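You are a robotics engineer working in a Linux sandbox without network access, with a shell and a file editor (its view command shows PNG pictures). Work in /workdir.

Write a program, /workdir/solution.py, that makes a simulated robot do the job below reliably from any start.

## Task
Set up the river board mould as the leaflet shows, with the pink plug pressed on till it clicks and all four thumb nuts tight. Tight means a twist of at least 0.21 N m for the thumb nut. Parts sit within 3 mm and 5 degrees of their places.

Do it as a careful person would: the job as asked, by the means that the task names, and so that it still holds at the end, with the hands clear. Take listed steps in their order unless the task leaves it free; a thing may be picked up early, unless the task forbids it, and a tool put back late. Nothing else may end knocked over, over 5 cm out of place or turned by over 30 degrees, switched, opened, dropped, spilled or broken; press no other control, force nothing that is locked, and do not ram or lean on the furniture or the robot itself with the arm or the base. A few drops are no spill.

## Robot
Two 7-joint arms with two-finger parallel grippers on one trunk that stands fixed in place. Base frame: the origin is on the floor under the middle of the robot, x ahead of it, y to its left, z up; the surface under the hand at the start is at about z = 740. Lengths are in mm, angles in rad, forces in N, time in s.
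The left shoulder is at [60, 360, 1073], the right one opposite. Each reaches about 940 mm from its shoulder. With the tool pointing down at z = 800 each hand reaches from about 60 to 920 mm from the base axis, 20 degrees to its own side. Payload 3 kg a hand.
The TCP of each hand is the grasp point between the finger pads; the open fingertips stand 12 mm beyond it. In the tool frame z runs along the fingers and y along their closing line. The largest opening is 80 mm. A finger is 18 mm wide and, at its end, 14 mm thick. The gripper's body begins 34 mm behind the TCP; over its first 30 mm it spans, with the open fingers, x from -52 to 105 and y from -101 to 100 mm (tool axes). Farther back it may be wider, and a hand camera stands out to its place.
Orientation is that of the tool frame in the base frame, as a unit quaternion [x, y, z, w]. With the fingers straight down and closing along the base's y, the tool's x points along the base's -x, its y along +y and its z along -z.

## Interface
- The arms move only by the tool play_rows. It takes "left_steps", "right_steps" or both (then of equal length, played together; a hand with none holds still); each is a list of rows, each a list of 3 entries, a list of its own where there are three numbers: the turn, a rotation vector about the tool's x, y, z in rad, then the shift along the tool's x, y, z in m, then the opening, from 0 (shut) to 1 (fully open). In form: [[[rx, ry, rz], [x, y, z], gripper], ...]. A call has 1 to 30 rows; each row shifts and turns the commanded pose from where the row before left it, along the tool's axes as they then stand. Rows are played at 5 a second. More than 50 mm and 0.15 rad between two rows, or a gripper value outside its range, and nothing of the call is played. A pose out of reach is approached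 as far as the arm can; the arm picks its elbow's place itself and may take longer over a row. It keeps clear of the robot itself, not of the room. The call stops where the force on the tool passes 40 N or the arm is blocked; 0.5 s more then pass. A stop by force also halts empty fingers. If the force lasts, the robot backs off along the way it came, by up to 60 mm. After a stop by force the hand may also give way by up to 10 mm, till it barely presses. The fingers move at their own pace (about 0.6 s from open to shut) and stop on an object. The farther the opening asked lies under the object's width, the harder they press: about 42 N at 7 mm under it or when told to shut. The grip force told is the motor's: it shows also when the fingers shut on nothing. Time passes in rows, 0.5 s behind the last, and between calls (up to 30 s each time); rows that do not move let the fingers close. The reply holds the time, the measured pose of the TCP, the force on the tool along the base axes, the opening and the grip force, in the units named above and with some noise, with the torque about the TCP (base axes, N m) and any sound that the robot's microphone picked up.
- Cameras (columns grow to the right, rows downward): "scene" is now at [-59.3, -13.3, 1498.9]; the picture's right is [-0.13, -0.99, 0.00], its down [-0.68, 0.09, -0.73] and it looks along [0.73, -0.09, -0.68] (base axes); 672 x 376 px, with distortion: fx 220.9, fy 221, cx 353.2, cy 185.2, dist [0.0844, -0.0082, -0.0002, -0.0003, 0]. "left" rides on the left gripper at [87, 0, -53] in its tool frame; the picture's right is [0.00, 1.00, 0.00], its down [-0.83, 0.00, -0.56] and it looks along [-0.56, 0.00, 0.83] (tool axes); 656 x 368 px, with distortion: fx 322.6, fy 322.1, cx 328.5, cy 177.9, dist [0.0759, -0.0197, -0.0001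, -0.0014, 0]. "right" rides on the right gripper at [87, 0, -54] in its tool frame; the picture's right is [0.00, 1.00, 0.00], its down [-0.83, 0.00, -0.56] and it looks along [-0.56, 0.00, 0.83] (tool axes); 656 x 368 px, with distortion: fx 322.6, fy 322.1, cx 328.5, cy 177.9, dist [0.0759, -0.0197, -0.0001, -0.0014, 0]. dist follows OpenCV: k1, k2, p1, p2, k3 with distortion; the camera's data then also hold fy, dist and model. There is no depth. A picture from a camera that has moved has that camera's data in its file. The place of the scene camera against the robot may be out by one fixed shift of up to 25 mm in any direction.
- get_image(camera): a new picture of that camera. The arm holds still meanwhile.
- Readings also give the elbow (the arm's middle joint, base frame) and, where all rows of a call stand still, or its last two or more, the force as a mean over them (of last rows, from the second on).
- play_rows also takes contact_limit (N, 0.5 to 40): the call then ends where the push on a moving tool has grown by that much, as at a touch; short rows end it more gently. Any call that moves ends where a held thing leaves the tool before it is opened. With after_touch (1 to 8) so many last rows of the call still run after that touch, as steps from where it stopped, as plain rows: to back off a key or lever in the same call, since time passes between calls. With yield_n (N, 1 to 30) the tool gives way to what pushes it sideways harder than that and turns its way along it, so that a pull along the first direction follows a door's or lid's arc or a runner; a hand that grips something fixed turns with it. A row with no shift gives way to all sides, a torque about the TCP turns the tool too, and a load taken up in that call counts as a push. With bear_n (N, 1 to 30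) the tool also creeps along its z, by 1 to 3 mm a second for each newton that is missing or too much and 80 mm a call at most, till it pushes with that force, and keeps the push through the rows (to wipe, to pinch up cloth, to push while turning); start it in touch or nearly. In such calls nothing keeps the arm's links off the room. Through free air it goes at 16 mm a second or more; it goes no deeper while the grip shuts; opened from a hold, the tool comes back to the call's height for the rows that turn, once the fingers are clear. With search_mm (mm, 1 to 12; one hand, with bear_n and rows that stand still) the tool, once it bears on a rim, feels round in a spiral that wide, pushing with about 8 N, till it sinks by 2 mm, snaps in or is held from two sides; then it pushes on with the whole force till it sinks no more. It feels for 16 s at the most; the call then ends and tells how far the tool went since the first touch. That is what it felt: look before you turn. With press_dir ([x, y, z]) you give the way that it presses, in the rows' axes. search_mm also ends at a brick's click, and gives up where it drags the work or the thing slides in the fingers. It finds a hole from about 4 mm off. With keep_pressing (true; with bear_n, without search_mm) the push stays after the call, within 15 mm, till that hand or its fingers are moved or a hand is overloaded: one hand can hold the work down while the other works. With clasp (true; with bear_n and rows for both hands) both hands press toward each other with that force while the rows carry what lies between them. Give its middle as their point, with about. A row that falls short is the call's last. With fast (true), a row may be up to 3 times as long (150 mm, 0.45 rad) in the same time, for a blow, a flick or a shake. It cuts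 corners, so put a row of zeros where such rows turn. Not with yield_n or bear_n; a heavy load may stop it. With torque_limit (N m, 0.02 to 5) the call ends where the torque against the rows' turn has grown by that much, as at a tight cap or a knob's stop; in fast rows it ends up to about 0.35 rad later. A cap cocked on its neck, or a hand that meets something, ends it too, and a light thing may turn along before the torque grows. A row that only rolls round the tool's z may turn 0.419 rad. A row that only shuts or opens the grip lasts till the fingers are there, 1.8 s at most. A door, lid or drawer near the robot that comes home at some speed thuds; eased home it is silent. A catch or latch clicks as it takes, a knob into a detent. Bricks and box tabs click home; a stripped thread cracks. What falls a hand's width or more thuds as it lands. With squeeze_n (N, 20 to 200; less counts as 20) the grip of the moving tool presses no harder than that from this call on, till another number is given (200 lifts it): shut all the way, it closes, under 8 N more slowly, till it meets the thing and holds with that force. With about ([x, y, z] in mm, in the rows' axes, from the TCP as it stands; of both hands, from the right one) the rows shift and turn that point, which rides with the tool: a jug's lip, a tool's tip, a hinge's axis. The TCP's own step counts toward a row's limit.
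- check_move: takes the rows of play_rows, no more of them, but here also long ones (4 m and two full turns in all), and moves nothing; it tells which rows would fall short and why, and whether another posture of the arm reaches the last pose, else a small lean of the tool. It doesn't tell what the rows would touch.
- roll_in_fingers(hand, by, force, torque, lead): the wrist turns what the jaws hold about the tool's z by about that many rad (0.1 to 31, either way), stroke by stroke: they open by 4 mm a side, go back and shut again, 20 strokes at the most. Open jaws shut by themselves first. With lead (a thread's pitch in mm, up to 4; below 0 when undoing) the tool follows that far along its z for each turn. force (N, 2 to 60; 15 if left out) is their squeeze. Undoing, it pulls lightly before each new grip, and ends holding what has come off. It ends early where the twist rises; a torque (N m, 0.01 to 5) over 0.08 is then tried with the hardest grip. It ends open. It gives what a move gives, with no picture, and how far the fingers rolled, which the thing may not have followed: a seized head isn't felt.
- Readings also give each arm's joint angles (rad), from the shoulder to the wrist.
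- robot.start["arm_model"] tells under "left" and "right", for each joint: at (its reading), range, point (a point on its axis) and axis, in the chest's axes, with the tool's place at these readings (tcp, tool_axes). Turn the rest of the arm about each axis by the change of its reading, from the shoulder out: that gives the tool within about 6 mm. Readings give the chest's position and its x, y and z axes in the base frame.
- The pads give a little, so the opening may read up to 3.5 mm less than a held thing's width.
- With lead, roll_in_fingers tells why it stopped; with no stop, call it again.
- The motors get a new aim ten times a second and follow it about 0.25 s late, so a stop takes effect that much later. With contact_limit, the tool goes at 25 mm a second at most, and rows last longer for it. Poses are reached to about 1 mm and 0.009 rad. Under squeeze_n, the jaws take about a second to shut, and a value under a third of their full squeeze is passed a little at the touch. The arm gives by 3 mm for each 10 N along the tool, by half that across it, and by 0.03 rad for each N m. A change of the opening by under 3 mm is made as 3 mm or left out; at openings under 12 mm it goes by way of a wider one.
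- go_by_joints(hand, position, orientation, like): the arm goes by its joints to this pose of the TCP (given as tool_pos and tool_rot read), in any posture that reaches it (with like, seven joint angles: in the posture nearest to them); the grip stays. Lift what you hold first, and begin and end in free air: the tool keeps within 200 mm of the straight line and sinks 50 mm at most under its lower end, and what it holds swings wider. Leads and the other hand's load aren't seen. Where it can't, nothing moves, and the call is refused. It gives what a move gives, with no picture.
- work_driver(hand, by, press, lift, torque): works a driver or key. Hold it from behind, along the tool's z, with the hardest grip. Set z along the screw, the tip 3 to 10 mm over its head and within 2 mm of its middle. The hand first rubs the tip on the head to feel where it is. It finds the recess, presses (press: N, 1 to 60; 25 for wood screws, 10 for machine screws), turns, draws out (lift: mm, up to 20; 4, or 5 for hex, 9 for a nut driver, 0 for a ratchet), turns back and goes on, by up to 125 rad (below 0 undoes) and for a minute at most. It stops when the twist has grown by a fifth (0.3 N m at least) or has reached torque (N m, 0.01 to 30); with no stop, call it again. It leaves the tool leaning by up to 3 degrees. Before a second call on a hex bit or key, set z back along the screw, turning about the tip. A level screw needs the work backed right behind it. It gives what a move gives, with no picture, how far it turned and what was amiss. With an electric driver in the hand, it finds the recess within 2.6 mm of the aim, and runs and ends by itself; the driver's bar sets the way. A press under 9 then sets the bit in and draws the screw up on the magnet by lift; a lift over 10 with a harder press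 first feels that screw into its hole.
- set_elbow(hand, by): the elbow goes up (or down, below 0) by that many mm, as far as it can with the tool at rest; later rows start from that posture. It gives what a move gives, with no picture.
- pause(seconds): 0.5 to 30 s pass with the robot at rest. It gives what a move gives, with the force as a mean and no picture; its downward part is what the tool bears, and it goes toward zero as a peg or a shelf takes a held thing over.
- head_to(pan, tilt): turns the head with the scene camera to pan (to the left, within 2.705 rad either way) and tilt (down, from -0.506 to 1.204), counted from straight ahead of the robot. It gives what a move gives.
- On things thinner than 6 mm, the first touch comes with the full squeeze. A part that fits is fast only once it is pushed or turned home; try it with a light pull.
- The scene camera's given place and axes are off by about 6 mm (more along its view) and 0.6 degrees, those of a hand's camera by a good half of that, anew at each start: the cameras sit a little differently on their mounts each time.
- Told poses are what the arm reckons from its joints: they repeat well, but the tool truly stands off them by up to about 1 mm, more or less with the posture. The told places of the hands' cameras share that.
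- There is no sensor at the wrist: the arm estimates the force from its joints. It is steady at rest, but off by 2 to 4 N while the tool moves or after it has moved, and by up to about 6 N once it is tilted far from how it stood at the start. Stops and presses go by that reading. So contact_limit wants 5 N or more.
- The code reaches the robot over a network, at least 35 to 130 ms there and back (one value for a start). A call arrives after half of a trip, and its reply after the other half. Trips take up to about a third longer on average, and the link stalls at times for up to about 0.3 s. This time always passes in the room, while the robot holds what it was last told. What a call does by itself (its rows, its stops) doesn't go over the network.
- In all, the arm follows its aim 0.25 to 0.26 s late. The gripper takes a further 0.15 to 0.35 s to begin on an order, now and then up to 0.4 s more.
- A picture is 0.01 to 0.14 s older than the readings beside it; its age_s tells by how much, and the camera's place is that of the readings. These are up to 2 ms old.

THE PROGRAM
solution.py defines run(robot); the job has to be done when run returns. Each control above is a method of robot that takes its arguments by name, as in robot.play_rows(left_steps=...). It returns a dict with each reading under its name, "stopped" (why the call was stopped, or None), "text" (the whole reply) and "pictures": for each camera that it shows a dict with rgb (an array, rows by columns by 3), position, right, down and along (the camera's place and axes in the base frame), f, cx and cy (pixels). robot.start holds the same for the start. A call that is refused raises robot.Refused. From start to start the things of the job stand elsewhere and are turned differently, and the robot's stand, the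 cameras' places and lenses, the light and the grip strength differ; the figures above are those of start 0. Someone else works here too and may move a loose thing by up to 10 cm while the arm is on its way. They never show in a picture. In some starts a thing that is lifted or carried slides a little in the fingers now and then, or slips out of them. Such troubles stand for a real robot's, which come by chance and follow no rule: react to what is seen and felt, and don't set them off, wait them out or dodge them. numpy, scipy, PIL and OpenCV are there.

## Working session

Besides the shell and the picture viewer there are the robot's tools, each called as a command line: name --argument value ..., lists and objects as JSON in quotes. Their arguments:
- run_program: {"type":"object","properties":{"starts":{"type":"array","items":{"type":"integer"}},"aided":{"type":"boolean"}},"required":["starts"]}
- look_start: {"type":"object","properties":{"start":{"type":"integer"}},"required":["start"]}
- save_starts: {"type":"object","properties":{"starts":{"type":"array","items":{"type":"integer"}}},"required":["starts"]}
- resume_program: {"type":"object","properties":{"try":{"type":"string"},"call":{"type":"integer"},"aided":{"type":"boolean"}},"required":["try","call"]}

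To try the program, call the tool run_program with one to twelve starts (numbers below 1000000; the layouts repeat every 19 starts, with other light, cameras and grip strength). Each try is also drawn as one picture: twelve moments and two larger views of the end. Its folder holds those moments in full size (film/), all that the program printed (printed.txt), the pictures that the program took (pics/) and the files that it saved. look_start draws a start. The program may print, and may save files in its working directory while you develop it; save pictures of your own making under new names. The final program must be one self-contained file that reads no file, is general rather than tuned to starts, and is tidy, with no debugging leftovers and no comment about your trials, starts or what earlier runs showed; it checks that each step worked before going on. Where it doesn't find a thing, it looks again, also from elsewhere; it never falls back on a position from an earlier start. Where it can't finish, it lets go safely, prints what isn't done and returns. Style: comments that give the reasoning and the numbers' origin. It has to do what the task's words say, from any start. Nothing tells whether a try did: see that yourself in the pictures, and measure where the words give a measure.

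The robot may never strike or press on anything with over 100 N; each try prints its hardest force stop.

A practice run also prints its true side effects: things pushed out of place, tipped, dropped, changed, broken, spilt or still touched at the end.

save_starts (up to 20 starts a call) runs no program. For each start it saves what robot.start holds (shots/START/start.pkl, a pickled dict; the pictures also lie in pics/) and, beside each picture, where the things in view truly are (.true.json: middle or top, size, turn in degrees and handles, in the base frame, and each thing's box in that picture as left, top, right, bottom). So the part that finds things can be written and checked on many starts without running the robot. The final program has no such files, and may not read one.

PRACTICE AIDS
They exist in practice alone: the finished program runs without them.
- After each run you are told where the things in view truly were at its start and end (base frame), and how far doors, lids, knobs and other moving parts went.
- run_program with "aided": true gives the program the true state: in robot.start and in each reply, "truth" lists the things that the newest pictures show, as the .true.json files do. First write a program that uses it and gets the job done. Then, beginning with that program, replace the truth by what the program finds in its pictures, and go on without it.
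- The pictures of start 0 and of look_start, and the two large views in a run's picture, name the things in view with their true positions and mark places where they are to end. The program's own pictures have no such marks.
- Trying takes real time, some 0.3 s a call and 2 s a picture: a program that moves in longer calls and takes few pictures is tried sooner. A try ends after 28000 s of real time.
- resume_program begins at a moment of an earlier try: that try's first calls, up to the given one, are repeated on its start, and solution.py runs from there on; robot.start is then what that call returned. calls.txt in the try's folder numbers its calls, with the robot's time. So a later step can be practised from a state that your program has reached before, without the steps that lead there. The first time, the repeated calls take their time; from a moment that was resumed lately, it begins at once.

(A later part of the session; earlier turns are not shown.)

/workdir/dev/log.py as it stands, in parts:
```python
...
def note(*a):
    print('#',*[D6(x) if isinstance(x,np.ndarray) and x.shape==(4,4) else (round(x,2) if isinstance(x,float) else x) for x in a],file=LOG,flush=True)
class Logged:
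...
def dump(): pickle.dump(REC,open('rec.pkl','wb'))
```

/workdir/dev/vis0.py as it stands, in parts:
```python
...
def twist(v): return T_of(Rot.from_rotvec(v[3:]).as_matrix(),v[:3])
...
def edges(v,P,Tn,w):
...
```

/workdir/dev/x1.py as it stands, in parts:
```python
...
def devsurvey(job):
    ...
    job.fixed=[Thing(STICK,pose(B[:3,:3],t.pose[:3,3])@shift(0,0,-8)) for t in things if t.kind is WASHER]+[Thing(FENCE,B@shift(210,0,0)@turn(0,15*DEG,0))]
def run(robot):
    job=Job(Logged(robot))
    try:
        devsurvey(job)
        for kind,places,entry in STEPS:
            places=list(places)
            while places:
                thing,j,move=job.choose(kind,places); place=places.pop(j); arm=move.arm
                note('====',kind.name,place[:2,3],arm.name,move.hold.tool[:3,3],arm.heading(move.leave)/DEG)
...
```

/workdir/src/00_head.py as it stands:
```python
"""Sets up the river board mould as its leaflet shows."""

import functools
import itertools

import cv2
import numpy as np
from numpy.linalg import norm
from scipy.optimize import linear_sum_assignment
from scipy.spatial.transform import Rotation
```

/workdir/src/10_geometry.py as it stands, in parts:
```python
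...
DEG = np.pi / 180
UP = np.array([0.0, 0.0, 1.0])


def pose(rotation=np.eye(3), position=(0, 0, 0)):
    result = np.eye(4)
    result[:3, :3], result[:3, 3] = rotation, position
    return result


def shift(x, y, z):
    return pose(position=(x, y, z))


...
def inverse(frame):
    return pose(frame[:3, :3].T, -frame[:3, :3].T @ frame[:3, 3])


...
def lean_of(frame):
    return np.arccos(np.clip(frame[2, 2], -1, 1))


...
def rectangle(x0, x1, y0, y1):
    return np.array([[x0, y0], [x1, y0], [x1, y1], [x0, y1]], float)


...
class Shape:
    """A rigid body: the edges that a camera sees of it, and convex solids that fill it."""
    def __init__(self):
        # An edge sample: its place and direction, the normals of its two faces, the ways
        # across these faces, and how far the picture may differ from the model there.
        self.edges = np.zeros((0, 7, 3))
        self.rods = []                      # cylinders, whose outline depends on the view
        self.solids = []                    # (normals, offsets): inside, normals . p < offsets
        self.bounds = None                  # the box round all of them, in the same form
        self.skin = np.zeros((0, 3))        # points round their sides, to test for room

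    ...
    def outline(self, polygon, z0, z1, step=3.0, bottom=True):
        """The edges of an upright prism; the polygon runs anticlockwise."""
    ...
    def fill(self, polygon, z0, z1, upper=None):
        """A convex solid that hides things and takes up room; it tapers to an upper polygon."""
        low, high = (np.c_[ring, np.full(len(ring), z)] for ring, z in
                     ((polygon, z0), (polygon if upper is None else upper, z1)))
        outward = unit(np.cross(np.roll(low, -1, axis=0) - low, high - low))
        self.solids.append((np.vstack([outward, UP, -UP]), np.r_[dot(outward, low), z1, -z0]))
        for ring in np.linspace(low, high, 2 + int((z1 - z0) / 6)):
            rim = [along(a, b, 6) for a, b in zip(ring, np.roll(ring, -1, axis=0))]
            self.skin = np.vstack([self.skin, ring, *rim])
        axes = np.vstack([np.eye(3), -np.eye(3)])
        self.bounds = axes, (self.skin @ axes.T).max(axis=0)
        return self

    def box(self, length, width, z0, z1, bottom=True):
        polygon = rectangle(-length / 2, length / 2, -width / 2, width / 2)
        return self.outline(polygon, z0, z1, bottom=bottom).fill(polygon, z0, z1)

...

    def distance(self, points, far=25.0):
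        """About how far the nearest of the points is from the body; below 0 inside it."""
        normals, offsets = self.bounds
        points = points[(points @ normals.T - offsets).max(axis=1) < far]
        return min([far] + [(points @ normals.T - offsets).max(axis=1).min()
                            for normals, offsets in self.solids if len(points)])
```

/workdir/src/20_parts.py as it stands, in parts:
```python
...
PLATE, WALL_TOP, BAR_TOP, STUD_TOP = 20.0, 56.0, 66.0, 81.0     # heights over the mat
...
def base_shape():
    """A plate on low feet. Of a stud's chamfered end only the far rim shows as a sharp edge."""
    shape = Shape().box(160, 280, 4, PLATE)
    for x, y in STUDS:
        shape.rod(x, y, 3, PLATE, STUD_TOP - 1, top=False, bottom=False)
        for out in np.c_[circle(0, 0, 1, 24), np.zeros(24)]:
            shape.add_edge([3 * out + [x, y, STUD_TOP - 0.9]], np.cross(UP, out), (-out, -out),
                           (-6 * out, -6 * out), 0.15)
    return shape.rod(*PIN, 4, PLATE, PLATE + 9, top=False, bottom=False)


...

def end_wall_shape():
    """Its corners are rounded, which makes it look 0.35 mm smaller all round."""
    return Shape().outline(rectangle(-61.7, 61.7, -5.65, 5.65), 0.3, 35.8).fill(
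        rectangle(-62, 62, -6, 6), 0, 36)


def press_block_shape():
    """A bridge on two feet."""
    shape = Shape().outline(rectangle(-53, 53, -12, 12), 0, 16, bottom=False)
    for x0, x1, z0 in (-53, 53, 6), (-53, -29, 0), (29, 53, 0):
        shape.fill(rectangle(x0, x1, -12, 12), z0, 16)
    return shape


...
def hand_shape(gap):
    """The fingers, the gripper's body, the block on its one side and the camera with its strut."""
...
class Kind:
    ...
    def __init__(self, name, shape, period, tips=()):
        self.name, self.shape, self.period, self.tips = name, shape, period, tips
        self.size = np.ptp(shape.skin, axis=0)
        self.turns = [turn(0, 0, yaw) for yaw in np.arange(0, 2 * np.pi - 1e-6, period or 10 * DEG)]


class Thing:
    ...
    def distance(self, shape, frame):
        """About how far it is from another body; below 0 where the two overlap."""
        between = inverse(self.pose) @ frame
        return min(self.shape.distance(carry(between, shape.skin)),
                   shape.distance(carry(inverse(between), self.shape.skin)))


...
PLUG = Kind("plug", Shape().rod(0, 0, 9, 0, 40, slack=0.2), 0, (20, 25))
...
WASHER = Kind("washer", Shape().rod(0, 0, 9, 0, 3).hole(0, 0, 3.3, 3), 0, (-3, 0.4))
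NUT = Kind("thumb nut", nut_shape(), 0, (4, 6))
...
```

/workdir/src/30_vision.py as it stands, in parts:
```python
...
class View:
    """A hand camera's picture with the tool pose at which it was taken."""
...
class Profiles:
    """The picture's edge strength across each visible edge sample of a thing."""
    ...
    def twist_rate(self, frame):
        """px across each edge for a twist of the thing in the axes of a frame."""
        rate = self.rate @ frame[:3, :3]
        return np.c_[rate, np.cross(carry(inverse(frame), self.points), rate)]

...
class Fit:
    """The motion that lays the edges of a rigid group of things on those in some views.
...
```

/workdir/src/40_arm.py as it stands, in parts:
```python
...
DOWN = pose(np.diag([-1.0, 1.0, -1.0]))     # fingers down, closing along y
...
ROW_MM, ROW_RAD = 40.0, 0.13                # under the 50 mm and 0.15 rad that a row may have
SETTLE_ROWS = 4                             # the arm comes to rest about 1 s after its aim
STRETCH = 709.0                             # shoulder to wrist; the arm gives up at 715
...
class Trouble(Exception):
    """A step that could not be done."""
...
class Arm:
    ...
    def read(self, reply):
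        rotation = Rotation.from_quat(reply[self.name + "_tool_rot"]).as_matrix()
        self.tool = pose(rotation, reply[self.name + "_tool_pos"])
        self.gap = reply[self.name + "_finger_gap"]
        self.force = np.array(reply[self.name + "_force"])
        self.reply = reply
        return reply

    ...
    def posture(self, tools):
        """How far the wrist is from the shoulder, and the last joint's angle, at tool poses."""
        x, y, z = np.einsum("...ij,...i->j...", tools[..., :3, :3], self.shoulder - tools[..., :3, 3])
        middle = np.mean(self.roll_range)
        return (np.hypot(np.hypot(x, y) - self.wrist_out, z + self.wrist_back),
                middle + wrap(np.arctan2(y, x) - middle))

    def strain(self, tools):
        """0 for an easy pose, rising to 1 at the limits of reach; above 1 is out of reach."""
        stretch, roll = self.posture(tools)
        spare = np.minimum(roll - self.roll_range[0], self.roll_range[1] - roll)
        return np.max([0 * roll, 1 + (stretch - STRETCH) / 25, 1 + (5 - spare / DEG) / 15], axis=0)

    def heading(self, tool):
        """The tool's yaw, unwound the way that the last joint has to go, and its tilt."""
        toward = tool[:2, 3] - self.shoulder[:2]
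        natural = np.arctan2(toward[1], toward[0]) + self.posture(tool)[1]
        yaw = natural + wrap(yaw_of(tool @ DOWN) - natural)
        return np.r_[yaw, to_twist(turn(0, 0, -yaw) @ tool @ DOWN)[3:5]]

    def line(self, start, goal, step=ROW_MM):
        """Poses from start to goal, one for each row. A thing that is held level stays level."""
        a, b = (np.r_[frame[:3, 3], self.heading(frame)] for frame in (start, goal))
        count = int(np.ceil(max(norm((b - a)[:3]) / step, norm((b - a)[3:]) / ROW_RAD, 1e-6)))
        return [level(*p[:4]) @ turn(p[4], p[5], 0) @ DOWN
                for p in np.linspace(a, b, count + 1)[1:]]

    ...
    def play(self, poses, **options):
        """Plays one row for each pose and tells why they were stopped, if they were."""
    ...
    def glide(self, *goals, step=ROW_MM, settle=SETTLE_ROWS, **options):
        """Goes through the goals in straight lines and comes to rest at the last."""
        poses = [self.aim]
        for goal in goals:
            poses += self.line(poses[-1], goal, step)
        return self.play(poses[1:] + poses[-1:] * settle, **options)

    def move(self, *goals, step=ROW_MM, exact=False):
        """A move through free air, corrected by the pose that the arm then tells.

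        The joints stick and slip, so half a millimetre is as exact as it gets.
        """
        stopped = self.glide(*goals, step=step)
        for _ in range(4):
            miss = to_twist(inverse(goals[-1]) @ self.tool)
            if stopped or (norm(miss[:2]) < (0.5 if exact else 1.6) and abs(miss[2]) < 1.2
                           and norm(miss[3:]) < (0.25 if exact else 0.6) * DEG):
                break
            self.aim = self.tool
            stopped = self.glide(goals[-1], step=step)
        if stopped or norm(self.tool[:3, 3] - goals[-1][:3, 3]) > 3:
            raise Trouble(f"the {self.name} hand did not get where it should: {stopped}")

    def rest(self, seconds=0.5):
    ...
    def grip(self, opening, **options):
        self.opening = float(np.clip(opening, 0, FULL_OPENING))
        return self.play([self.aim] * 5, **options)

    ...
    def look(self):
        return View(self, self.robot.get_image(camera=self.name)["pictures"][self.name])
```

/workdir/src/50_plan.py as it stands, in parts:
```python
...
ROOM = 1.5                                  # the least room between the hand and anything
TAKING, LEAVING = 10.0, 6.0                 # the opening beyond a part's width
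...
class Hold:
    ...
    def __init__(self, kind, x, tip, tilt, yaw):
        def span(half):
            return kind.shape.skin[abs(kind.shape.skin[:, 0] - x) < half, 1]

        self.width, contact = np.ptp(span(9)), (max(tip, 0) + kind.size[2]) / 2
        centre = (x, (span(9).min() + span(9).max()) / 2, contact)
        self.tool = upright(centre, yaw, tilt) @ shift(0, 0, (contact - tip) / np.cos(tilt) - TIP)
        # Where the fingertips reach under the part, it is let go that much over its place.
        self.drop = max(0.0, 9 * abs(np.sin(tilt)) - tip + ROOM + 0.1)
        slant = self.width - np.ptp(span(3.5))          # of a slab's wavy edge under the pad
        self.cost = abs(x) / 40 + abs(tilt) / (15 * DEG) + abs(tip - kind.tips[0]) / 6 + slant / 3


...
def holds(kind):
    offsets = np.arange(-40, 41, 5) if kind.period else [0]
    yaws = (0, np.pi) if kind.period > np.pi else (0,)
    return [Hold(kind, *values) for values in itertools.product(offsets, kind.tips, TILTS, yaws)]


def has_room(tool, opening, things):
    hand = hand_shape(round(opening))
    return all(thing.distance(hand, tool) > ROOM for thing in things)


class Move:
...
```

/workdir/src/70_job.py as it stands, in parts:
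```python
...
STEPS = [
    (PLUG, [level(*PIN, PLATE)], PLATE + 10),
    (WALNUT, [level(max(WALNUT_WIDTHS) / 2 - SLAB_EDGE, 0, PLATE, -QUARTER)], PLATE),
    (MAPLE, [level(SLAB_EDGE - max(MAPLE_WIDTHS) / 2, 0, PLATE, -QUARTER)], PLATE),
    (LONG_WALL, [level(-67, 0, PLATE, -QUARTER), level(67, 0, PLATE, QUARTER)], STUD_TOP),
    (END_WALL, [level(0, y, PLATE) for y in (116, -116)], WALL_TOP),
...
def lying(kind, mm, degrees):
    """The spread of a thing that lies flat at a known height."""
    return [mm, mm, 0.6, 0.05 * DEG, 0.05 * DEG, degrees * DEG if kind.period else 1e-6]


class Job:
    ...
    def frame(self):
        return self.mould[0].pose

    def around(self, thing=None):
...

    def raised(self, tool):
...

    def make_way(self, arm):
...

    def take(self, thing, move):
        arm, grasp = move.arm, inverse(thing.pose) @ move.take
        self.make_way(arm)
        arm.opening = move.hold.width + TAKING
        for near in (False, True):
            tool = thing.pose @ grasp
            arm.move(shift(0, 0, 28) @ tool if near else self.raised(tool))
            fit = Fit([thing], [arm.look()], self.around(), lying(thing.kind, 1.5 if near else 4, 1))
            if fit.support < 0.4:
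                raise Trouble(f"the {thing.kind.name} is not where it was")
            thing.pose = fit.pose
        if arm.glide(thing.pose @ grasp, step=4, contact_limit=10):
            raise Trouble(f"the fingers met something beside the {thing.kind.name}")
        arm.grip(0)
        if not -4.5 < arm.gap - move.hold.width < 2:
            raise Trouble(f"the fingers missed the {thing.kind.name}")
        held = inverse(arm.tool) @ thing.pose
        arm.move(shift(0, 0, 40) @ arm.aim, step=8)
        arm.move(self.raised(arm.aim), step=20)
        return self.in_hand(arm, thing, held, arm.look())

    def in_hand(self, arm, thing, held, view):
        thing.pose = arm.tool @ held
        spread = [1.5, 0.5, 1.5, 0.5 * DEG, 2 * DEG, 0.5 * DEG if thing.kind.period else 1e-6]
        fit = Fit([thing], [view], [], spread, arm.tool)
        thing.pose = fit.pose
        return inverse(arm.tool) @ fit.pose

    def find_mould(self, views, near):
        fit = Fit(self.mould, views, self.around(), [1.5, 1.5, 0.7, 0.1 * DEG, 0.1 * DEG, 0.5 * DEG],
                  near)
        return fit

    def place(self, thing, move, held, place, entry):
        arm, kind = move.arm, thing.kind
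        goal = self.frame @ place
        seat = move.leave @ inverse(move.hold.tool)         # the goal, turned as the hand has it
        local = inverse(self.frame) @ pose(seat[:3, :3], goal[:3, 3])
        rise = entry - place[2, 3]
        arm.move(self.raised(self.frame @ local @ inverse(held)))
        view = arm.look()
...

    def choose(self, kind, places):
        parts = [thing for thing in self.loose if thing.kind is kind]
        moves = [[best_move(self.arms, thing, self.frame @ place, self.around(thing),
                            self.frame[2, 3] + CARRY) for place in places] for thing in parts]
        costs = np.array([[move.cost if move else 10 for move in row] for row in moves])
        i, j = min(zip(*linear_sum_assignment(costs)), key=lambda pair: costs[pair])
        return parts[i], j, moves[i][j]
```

```bash
cd /workdir; python3 - <<'E'
p='/workdir/src/20_parts.py'; s=open(p).read()
s=s.replace("box(160, 280, 4, PLATE)","box(160, 280, 3.3, PLATE)")
a=s.index('def end_wall_shape'); b=s.index('def press_block_shape')
s=s[:a]+'''def end_wall_shape():
    """Its edges are rounded, which makes it look a little smaller and blurs them."""
    shape = Shape().outline(rectangle(-61.8, 61.8, -5.85, 5.85), 0.2, 35.8)
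    shape.edges[:, 6, 0] = 0.3
    return shape.fill(rectangle(-62, 62, -6, 6), 0, 36)


'''+s[b:]
s=s.replace("period or 10 * DEG","period or 15 * DEG")
s=s.replace('''        between = inverse(self.pose) @ frame
''','''        between = inverse(self.pose) @ frame
        if norm(between[:3, 3]) > self.shape.radius + shape.radius + FAR:
            return FAR
''')
open(p,'w').write(s)
p='/workdir/src/10_geometry.py'; s=open(p).read()
s=s.replace("UP = np.array([0.0, 0.0, 1.0])\n","UP = np.array([0.0, 0.0, 1.0])\nFAR = 25.0                                  # distances between bodies are told up to this\n")
s=s.replace("def distance(self, points, far=25.0):","def distance(self, points):").replace("< far]","< FAR]").replace("min([far] +","min([FAR] +")
s=s.replace("        self.bounds = axes, (self.skin @ axes.T).max(axis=0)\n","        self.bounds = axes, (self.skin @ axes.T).max(axis=0)\n        self.radius = norm(self.skin, axis=1).max()\n")
s=s.replace("        self.bounds = None                  # the box round all of them, in the same form\n","        self.bounds, self.radius = None, 0  # the box (in that form) and the ball round them all\n")
open(p,'w').write(s)

p='/workdir/src/50_plan.py'; s=open(p).read()
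s=s.replace("- tip + ROOM + 0.1)","- tip + ROOM + 0.6)")
s=s.replace('''    hand = hand_shape(round(opening))
    return all(thing.distance(hand, tool) > ROOM for thing in things)
''','''    hand = hand_shape(round(opening))
    nearest_first = sorted(things, key=lambda thing: norm(thing.pose[:3, 3] - tool[:3, 3]))
    return all(thing.distance(hand, tool) > ROOM for thing in nearest_first)
''')
open(p,'w').write(s)

p='/workdir/src/40_arm.py'; s=open(p).read()
s=s.replace("SETTLE_ROWS = 4                             # the arm comes to rest about 1 s after its aim","SETTLE_ROWS = 2                             # with a call's last 0.5 s, time to come to rest")
s=s.replace("(0.5 if exact else 1.6) and abs(miss[2]) < 1.2","(0.5 if exact else 2) and abs(miss[2]) < 2")
s=s.replace("> 3:\n            raise Trouble(f\"the {self.name} hand did","> 3.5:\n            raise Trouble(f\"the {self.name} hand did")
s=s.replace("return self.play([self.aim] * 5, **options)","return self.play([self.aim] * 3, **options)")
open(p,'w').write(s)

p='/workdir/src/70_job.py'; s=open(p).read()
a=s.index('    def take(self'); b=s.index('    def choose(')
s=s[:a]+'''    def take(self, thing, move):
        """Grips a loose thing and lifts it; returns its pose in the tool frame."""
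        arm, grasp = move.arm, inverse(thing.pose) @ move.take
        self.make_way(arm)
        arm.opening = move.hold.width + TAKING
        for near in (False, True):
            tool = thing.pose @ grasp
            arm.move(shift(0, 0, 28) @ tool if near else self.raised(tool))
            fit = Fit([thing], [arm.look()], self.around(), lying(thing.kind, 1.5 if near else 4, 1))
            if fit.support < 0.6:
                raise Trouble(f"the {thing.kind.name} is not where it was")
            thing.pose = fit.pose
        if arm.glide(thing.pose @ grasp, step=4, contact_limit=10):
            raise Trouble(f"the fingers met something beside the {thing.kind.name}")
        arm.grip(0)
        if not -4.5 < arm.gap - move.hold.width < 2:
            raise Trouble(f"the fingers missed the {thing.kind.name}")
        held = inverse(arm.tool) @ thing.pose
        lifted = shift(0, 0, 40) @ arm.aim
        arm.play(arm.line(arm.aim, lifted, 8) + arm.line(lifted, self.raised(lifted), 20) + [self.raised(lifted)] * 2)
        return self.in_hand(arm, thing, held, arm.look(), first=True)

    def in_hand(self, arm, thing, held, view, first=False):
        turned = 1 if thing.kind.period else 1e-6
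        thing.pose = arm.tool @ held
        across = 1.0 if first else 0.2
        still = Fit([thing], [view], [], [0.2, 0.8 * across, 0.2, 0.3 * DEG, 0.15 * DEG, across * turned * DEG], arm.tool)
        slid = Fit([thing], [view], [], [3, 0.8 * across, 2.5, 0.3 * DEG, 3 * DEG, across * turned * DEG], arm.tool)
        fit = slid if slid.support > still.support + 0.2 else still
        if fit is slid: note('SLID')
        thing.pose = fit.pose
        return inverse(arm.tool) @ fit.pose

    def find_mould(self, views, near):
        """Moves the mould to where some views show it, judged near one pose on it."""
        fit = Fit(self.mould[:1], views, self.around(), [1.5, 1.5, 0.5, 0.03 * DEG, 0.03 * DEG, 0.4 * DEG], near)
        for thing in self.mould:
            thing.pose = fit.motion @ thing.pose

    def sight(self, arm, thing, held, tool, view):
        """A pose near the tool's from which the held thing hides least of the base."""
        def doubt(offset):
            trial = copy.copy(view)
            trial.tool = self.raised(tool @ shift(*offset, 0))
            hiding = self.around(thing) + [Thing(thing.kind, trial.tool @ held)]
            if arm.strain(trial.tool) >= 1:
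                return np.inf
            rate = Profiles(trial, self.mould[0], hiding, 1).twist_rate(tool @ held)
            weights = np.array([1, 1, 0, 0, 0, norm(thing.kind.size[:2]) ** 2 / 4])
            prior = np.diag(np.array([2, 2, 0.5, 1e-3, 1e-3, 0.01]) ** -2)
            return weights @ np.diag(np.linalg.inv(rate.T @ rate + prior))

        offsets = itertools.product((0, 35), (-50, 0, 50))
        return self.raised(tool @ shift(*min(offsets, key=doubt), 0))

    def aim_at(self, arm, thing, held, place, rise):
        """Brings the held thing just over its place; returns the tool pose that seats it."""
        def tool():
            return self.frame @ place @ inverse(held)

        arm.move(self.raised(arm.aim), self.sight(arm, thing, held, tool(), arm.view))
        views = [arm.look()]
        held = self.in_hand(arm, thing, held, views[0])
        self.find_mould(views, self.frame @ place)
        arm.move(self.raised(tool()), shift(0, 0, rise + 9) @ tool())
        views.append(arm.look())
        held = self.in_hand(arm, thing, held, views[1])
        self.find_mould(views, self.frame @ place)
        return tool(), held

    def lower(self, arm, tool, rise, beyond):
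        """Lowers the hand to a pose and a little beyond, or till it touches; tells how far it stays above."""
        arm.move(shift(0, 0, rise + 3.5) @ tool, exact=True)
        note('hover', off(arm, tool))
        entered, end = shift(0, 0, max(rise - 4, -beyond)) @ tool, shift(0, 0, -beyond) @ tool
        stopped = arm.play(arm.line(arm.aim, entered, 1.5) + arm.line(entered, end, 3) + [end], contact_limit=8)
        note('lower', bool(stopped), off(arm, tool))
        for _ in range(2):
            above = arm.tool[2, 3] - tool[2, 3]
            if stopped and 1.5 < above < rise - 3:
                arm.aim = arm.tool
                stopped = arm.glide(shift(0, 0, -above - beyond) @ arm.aim, step=2.5, contact_limit=10)
                note('relaxed', bool(stopped), off(arm, tool))
        return arm.tool[2, 3] - tool[2, 3]

    def leave(self, arm, opening):
        arm.grip(opening)
        clear = shift(0, 0, 20) @ arm.aim
        arm.play(arm.line(arm.aim, clear, 10) + arm.line(clear, self.raised(clear)) + [self.raised(clear)] * 2)

    def check(self, arm, thing, place):
        view = arm.look()
        thing.pose = self.frame @ place
        self.find_mould([view], self.frame @ place)
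        thing.pose = self.frame @ place
        spread = [1.5, 1.5, 0.3, 0.1 * DEG, 0.1 * DEG, DEG if thing.kind.period else 1e-6]
        fit = Fit([thing], [view], self.around(), spread)
        thing.pose = fit.pose
        note("check", fit.support, fit.twist / [1,1,1,DEG,DEG,DEG])
        self.loose.remove(thing)
        self.mould.append(thing)

'''+s[b:]
open(p,'w').write(s)
p='/workdir/src/40_arm.py'; s=open(p).read()
s=s.replace('''        return View(self, self.robot.get_image(camera=self.name)["pictures"][self.name])''','''        self.view = View(self, self.robot.get_image(camera=self.name)["pictures"][self.name])
        return self.view''')
open(p,'w').write(s)
p='/workdir/dev/x1.py'; s=open(p).read()
a=s.index('def run(robot)')
s=s[:a]+'''def off(arm,tool): return pose(tool[:3,:3]) @ inverse(tool) @ arm.tool @ inverse(pose(tool[:3,:3]))
def roll(job,arm,tool):
    for _ in range(6):
        r=arm.read(job.robot.roll_in_fingers(hand=arm.name,by=31,lead=1.0,torque=0.3)); arm.aim=arm.tool
        note('rolled',off(arm,tool),{k:v for k,v in r.items() if not k.startswith(('left_','right_','chest','truth','pict','text','head'))})
        if r['stopped'] or 'twist' in r['text']: break
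def run(robot):
    job=Job(Logged(robot))
    try:
        devsurvey(job)
        for kind,places,entry in STEPS:
            places=list(places)
            while places:
                t0=time.time(); thing,j,move=job.choose(kind,places); place=places.pop(j)
                if move is None: note('NO MOVE',kind.name); continue
                arm=move.arm
                note('====',kind.name,place[:2,3],arm.name,move.hold.tool[:3,3],arm.heading(move.leave)/DEG,time.time()-t0,time.time()-T0)
                for _ in range(3):
                    try: held=job.take(thing,move); break
                    except Trouble as e:
                        note('TROUBLE',e); arm.opening=move.hold.width+10; arm.move(job.raised(arm.aim)); g=inverse(thing.pose)@move.take
                        f=Fit([thing],[arm.look()],job.around(),lying(kind,8,3)); thing.pose=f.pose; move.take=f.pose@g
                else: note('LOST'); job.loose.remove(thing); continue
                seat=inverse(job.frame)@move.leave@inverse(move.hold.tool); rise=entry-seat[2,3]
                for k in range(3):
                    tool,held=job.aim_at(arm,thing,held,seat,rise)
                    above=job.lower(arm,tool,rise,0 if kind is WASHER else 2.5)
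                    if above<max(rise-3,2) or kind is NUT: break
                if kind is PLUG:
                    arm.glide(shift(0,0,-13)@tool,step=1,contact_limit=28); note('pressed',off(arm,tool))
                if kind is NUT and lean_of(arm.tool@DOWN)<3*DEG: roll(job,arm,tool); job.leave(arm,36)
                elif kind is NUT:
                    top=shift(0,0,above+move.hold.drop)@job.frame@place; job.leave(arm,34); arm.look(); arm=job.arms[0]; job.make_way(arm)
                    hold=min(holds(NUT),key=lambda h:h.cost); tool=min((top@t@hold.tool for t in NUT.turns),key=lambda T:arm.strain(T)+.1*abs(arm.posture(T)[1]))
                    arm.opening=38; arm.move(job.raised(tool)); thing.pose=top; f=Fit([thing],[arm.look()],job.around(),[1,1,2,.03,.03,1e-6]); tool=shift(*f.twist[:3])@tool
                    arm.move(shift(0,0,20)@tool); arm.look(); arm.glide(tool,step=3,contact_limit=10); roll(job,arm,tool); job.leave(arm,36)
                else: job.leave(arm,move.hold.width+LEAVING)
                job.check(arm,thing,place)
    except Trouble as e: print('TROUBLE',e); note('TROUBLE',e)
    finally: dump()
T0=time.time()
'''
open(p,'w').write(s)
E
sed -i 's/^import functools/import copy\nimport functools/' src/00_head.py
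dev/build.sh dev/log.py dev/x1.py
```

```text
1032 solution.py
```

run_program --starts '[1,4,15]' --aided true

```text
start 1: the program ran to its end; ended at 304 s after 187 calls; force stops 0; side effects: none; picture: runs/011_start1/film.png
truly, at the start (base frame, mm): mould base middle [710.0, -176.0, 792.0], turned -94.0 degrees; long wall middle [768.0, 6.0, 770.0], turned 176.0 degrees; end wall middle [847.0, 130.0, 770.0], turned -94.0 degrees; walnut slab middle [747.0, 70.0, 762.0], turned -4.0 degrees; press block middle [697.0, 140.0, 760.0], turned -94.0 degrees; clamp bar middle [825.0, 187.0, 765.0], turned -94.0 degrees; long wall middle [743.0, -365.0, 770.0], turned -4.0 degrees; end wall middle [804.0, -498.0, 770.0], turned -94.0 degrees; maple slab middle [713.0, -426.0, 762.0], turned 176.0 degrees; press block middle [654.0, -488.0, 760.0], turned -94.0 degrees; clamp bar middle [775.0, -552.0, 765.0], turned -94.0 degrees; thick washer middle [794.0, 247.0, 761.0], turned -94.0 degrees; thick washer middle [859.0, 243.0, 761.0], turned -94.0 degrees; thick washer middle [736.0, -607.0, 761.0], turned -94.0 degrees; thick washer middle [801.0, -611.0, 761.0], turned -94.0 degrees; thumb nut middle [698.0, 197.0, 760.0], turned -4.0 degrees
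truly, at the end (base frame, mm): mould base middle [711.0, -176.0, 792.0], turned -94.0 degrees; long wall middle [644.0, -172.0, 790.0], turned -94.0 degrees; end wall middle [720.0, -61.0, 790.0], turned -95.0 degrees; walnut slab middle [677.0, -176.0, 782.0], turned -94.0 degrees; press block middle [697.0, 140.0, 760.0], turned -94.0 degrees; clamp bar middle [825.0, 187.0, 765.0], turned -94.0 degrees; long wall middle [778.0, -182.0, 790.0], turned 86.0 degrees; end wall middle [703.0, -292.0, 790.0], turned -94.0 degrees; maple slab middle [745.0, -178.0, 782.0], turned 86.0 degrees; press block middle [654.0, -488.0, 760.0], turned -94.0 degrees; clamp bar middle [775.0, -552.0, 765.0], turned -94.0 degrees; thick washer middle [736.0, -607.0, 761.0], turned -94.0 degrees; thick washer middle [801.0, -611.0, 761.0], turned -94.0 degrees; thumb nut middle [698.0, 197.0, 760.0], turned -4.0 degrees; thumb nut middle [725.0, 255.0, 760.0], turned -4.0 degrees; thumb nut middle [647.0, -545.0, 760.0], turned -4.0 degrees

start 4: the program ran to its end; ended at 341 s after 208 calls; force stops 0; side effects: none; picture: runs/011_start4/film.png
truly, at the start (base frame, mm): mould base middle [730.0, -166.0, 792.0], turned -88.0 degrees; long wall middle [769.0, 21.0, 770.0], turned -178.0 degrees; end wall middle [834.0, 152.0, 770.0], turned -88.0 degrees; walnut slab middle [741.0, 83.0, 762.0], turned 2.0 degrees; press block middle [684.0, 147.0, 760.0], turned -88.0 degrees; clamp bar middle [807.0, 207.0, 765.0], turned -88.0 degrees; long wall middle [782.0, -351.0, 770.0], turned 2.0 degrees; end wall middle [857.0, -477.0, 770.0], turned -88.0 degrees; maple slab middle [759.0, -415.0, 762.0], turned -178.0 degrees; press block middle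 [707.0, -483.0, 760.0], turned -88.0 degrees; clamp bar middle [834.0, -533.0, 765.0], turned -88.0 degrees; thick washer middle [770.0, 263.0, 761.0], turned -88.0 degrees; thick washer middle [835.0, 266.0, 761.0], turned -88.0 degrees; thick washer middle [801.0, -592.0, 761.0], turned -88.0 degrees; thick washer middle [866.0, -590.0, 761.0], turned -88.0 degrees; thumb nut middle [679.0, 204.0, 760.0], turned 2.0 degrees
truly, at the end (base frame, mm): mould base middle [730.0, -166.0, 792.0], turned -88.0 degrees; long wall middle [663.0, -169.0, 790.0], turned -88.0 degrees; end wall middle [727.0, -51.0, 790.0], turned -88.0 degrees; walnut slab middle [696.0, -169.0, 782.0], turned -88.0 degrees; press block middle [684.0, 147.0, 760.0], turned -88.0 degrees; clamp bar middle [807.0, 207.0, 765.0], turned -88.0 degrees; long wall middle [798.0, -164.0, 790.0], turned 92.0 degrees; end wall middle [736.0, -282.0, 790.0], turned -88.0 degrees; maple slab middle [765.0, -165.0, 782.0], turned 92.0 degrees; press block middle [725.0, -110.0, 800.0], turned -87.0 degrees; clamp bar middle [834.0, -533.0, 765.0], turned -88.0 degrees; thumb nut middle [679.0, 204.0, 760.0], turned 2.0 degrees; thumb nut middle [700.0, 264.0, 760.0], turned 2.0 degrees; thumb nut middle [706.0, -540.0, 760.0], turned 2.0 degrees; thumb nut middle [731.0, -598.0, 760.0], turned 2.0 degrees; core plug middle [734.0, -256.0, 792.0], turned 3.0 degrees

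start 15: the program ran to its end; ended at 326 s after 201 calls; force stops 1, the hardest at 42 N; side effects: rm block1 is still touched; picture: runs/011_start15/film.png
truly, at the start (base frame, mm): mould base middle [741.0, -147.0, 792.0], turned -90.0 degrees; long wall middle [785.0, 39.0, 770.0], turned -180.0 degrees; end wall middle [855.0, 168.0, 770.0], turned -90.0 degrees; walnut slab middle [760.0, 102.0, 762.0], turned 0.0 degrees; press block middle [705.0, 168.0, 760.0], turned -90.0 degrees; clamp bar middle [830.0, 223.0, 765.0], turned -90.0 degrees; long wall middle [786.0, -333.0, 770.0], turned 0.0 degrees; end wall middle [856.0, -462.0, 770.0], turned -90.0 degrees; maple slab middle [761.0, -396.0, 762.0], turned -180.0 degrees; press block middle [706.0, -462.0, 760.0], turned -90.0 degrees; clamp bar middle [831.0, -517.0, 765.0], turned -90.0 degrees; thick washer middle [795.0, 281.0, 761.0], turned -90.0 degrees; thick washer middle [860.0, 281.0, 761.0], turned -90.0 degrees; thick washer middle [796.0, -575.0, 761.0], turned -90.0 degrees; thumb nut middle [702.0, 225.0, 760.0], turned 0.0 degrees; thumb nut middle [725.0, 284.0, 760.0], turned 0.0 degrees
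truly, at the end (base frame, mm): mould base middle [741.0, -147.0, 792.0], turned -90.0 degrees; long wall middle [674.0, -147.0, 790.0], turned -90.0 degrees; end wall middle [741.0, -31.0, 790.0], turned -90.0 degrees; walnut slab middle [706.0, -148.0, 782.0], turned -90.0 degrees; press block middle [705.0, 168.0, 760.0], turned -90.0 degrees; clamp bar middle [830.0, 223.0, 765.0], turned -90.0 degrees; long wall middle [808.0, -147.0, 790.0], turned 90.0 degrees; end wall middle [741.0, -263.0, 790.0], turned -90.0 degrees; maple slab middle [775.0, -147.0, 782.0], turned 90.0 degrees; press block middle [757.0, -203.0, 820.0], turned -90.0 degrees; thumb nut middle [702.0, 225.0, 760.0], turned 0.0 degrees; thumb nut middle [725.0, 284.0, 760.0], turned 0.0 degrees; core plug middle [741.0, -237.0, 792.0], turned 16.0 degrees; grey work board middle [786.0, -147.0, 750.0], turned -90.0 degrees; leaflet middle [1096.0, -162.0, 873.0], turned -101.0 degrees
TROUBLE the right hand did not get where it should: stopped in row 2 (right hand): the force on the tool passed its limit at 42 N (the readings are from after the stop); the commanded pose is now the measured one
```

```bash
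cd /workdir; grep -E '^#|heard|search|roll' runs/011_start1/log.txt | tail -n +12 | cut -c1-420
```

```text
# base [ 0.65 -0.04 -0.32 -0.   -0.    0.11] [ 1.77 -0.37  3.69 -0.45  0.4   0.12] [-1.8   4.68  7.3   0.13  0.31  0.25]
# ==== plug [  0. -90.] right [-0.17  0.   31.95] [11.11 -0.   -5.  ] 0.05 34.16
# SLID
# hover [-0.3  -0.13 14.19  0.13 -0.01  0.05]
# lower True [-0.2   0.07  8.69  0.13 -0.01  0.05]
# hover [ 0.12 -0.36 13.08 -0.23 -0.14  0.21]
# lower True [ 0.22 -0.46  8.88 -0.24 -0.14  0.32]
# hover [ 0.41  0.45 13.3   0.27 -0.1   0.11]
# lower True [ 1.51  0.45  0.1   0.33 -0.33  0.11]
63 play {right: 16, contact_limit: 28} t 110.1 [ 705.8 -266.2  803.5] F [-3.2 -0.8  0. ] gap 17.1 34.5 stopped in row 16 (right hand): TOUCH heard: snap
# pressed [ 2.31 -0.15 -1.3   0.38 -0.55  0.11]
# check 0.92 [ 0.21 -0.11 -0.08  0.   -0.01  0.  ]
# ==== walnut slab [-34.8   0. ] right [-1.74 -0.92 18.28] [86.23 -0.   19.91] 0.15 90.23
# hover [-0.17 -0.39  3.34 -0.02 -0.4   0.22]
# lower False [ 0.63  0.31  0.04 -0.1  -0.32  0.2 ]
# check 0.82 [ 0.42  1.11  0.06 -0.    0.   -0.17]
# ==== maple slab [34.  0.] right [ 0.  3. 19.] [86.26 -0.02 -0.08] 0.13 116.21
# hover [ 0.33  0.07  3.65 -0.11 -0.15  0.07]
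# lower False [ 0.93  0.67  0.15 -0.1   0.02  0.16]
# check 0.96 [-0.66  0.87 -0.06 -0.   -0.   -0.15]
# ==== long wall [67.  0.] right [ 0.  0. 35.] [86.13 -0.02 -0.07] 0.35 137.53
# hover [-0.26  0.21 65.4  -0.01  0.07  0.12]
# lower True [-0.16  0.71  0.3   0.06 -0.01  0.12]
# check 1.0 [ 0.06  0.33  0.38 -0.   -0.03 -0.01]
# ==== long wall [-67.   0.] right [20.48 -0.   34.95] [86.18 -0.02 -5.09] 0.05 160.95
# hover [-0.09 -0.04 64.23 -0.14 -0.04 -0.19]
# lower True [ 0.51 -0.64  0.83  0.02 -0.05 -0.02]
# check 0.99 [ 0.17  0.78  0.   -0.    0.05 -0.17]
# ==== end wall [   0. -116.] right [-20.   0.  35.] [-3.82  0.08 -0.03] 0.25 185.33
# hover [-0.49 -0.03 39.41 -0.18  0.24  0.31]
# lower True [ 0.71  0.17  0.07 -0.19  0.01  0.31]
# check 1.0 [ 0.14  0.37  0.02 -0.   -0.    0.16]
# ==== end wall [  0. 116.] left [-6.36  0.   34.59] [ -3.7    0.07 -15.03] 0.04 208.04
# hover [ 0.02  0.34 42.23 -0.12 -0.19  0.03]
# lower True [-0.13 -0.21 37.16 -0.12 -0.08  0.02]
# hover [-0.67  0.43 77.93 -0.01 -0.07 -0.04]
# lower False [ 0.12  0.08 -6.27 -0.01 -0.07 -0.04]
# check 0.0 [0. 0. 0. 0. 0. 0.]
# NO MOVE press block
# NO MOVE press block
# NO MOVE clamp bar
# NO MOVE clamp bar
# NO MOVE washer
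# NO MOVE washer
# NO MOVE washer
# NO MOVE washer
# NO MOVE thumb nut
# NO MOVE thumb nut
# NO MOVE thumb nut
# NO MOVE thumb nut
```

```bash
cd /workdir && ls && ls src dev runs && wc -l src/* dev/*.py
```

```text
__pycache__
dev
pics
runs
shots
solution.py
src
start0
dev:
above.py
ba.pkl
ba.py
build.sh
cal0.pkl
cal0.py
cal1.pkl
cal12.pkl
cal15.pkl
cal2.pkl
cal3.pkl
cal4.pkl
cal6.pkl
cal8.pkl
dims.py
e1.py
e2.py
e3.py
e4.py
e5.py
geo.py
lib0.py
log.py
m1.png
m2.png
mont.py
off.py
rect.py
rect2.py
shapes0.py
show.py
stats.pkl
t1.py
t2.py
t3.py
t4.py
tab.py
tab.txt
v.png
v2.png
vis0.py
x1.py
x2.py

runs:
002_start1
003_start0
004_start0
005_start0
006_start0
007_start1
007_start12
007_start15
007_start2
007_start3
007_start4
007_start6
007_start8
008_start0
009_start0
010_start0
011_start1
011_start15
011_start4

src:
00_head.py
10_geometry.py
20_parts.py
30_vision.py
40_arm.py
50_plan.py
70_job.py
   12 src/00_head.py
  182 src/10_geometry.py
  134 src/20_parts.py
  219 src/30_vision.py
  136 src/40_arm.py
   73 src/50_plan.py
  157 src/70_job.py
   24 dev/above.py
   71 dev/ba.py
   21 dev/cal0.py
   31 dev/dims.py
   11 dev/e1.py
   45 dev/e2.py
   31 dev/e3.py
   22 dev/e4.py
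   20 dev/e5.py
    7 dev/geo.py
   34 dev/lib0.py
   41 dev/log.py
   15 dev/mont.py
   37 dev/off.py
   31 dev/rect.py
    8 dev/rect2.py
   31 dev/shapes0.py
   21 dev/show.py
   28 dev/t1.py
   18 dev/t2.py
   18 dev/t3.py
   29 dev/t4.py
   17 dev/tab.py
   43 dev/vis0.py
   63 dev/x1.py
   24 dev/x2.py
 1654 total
```

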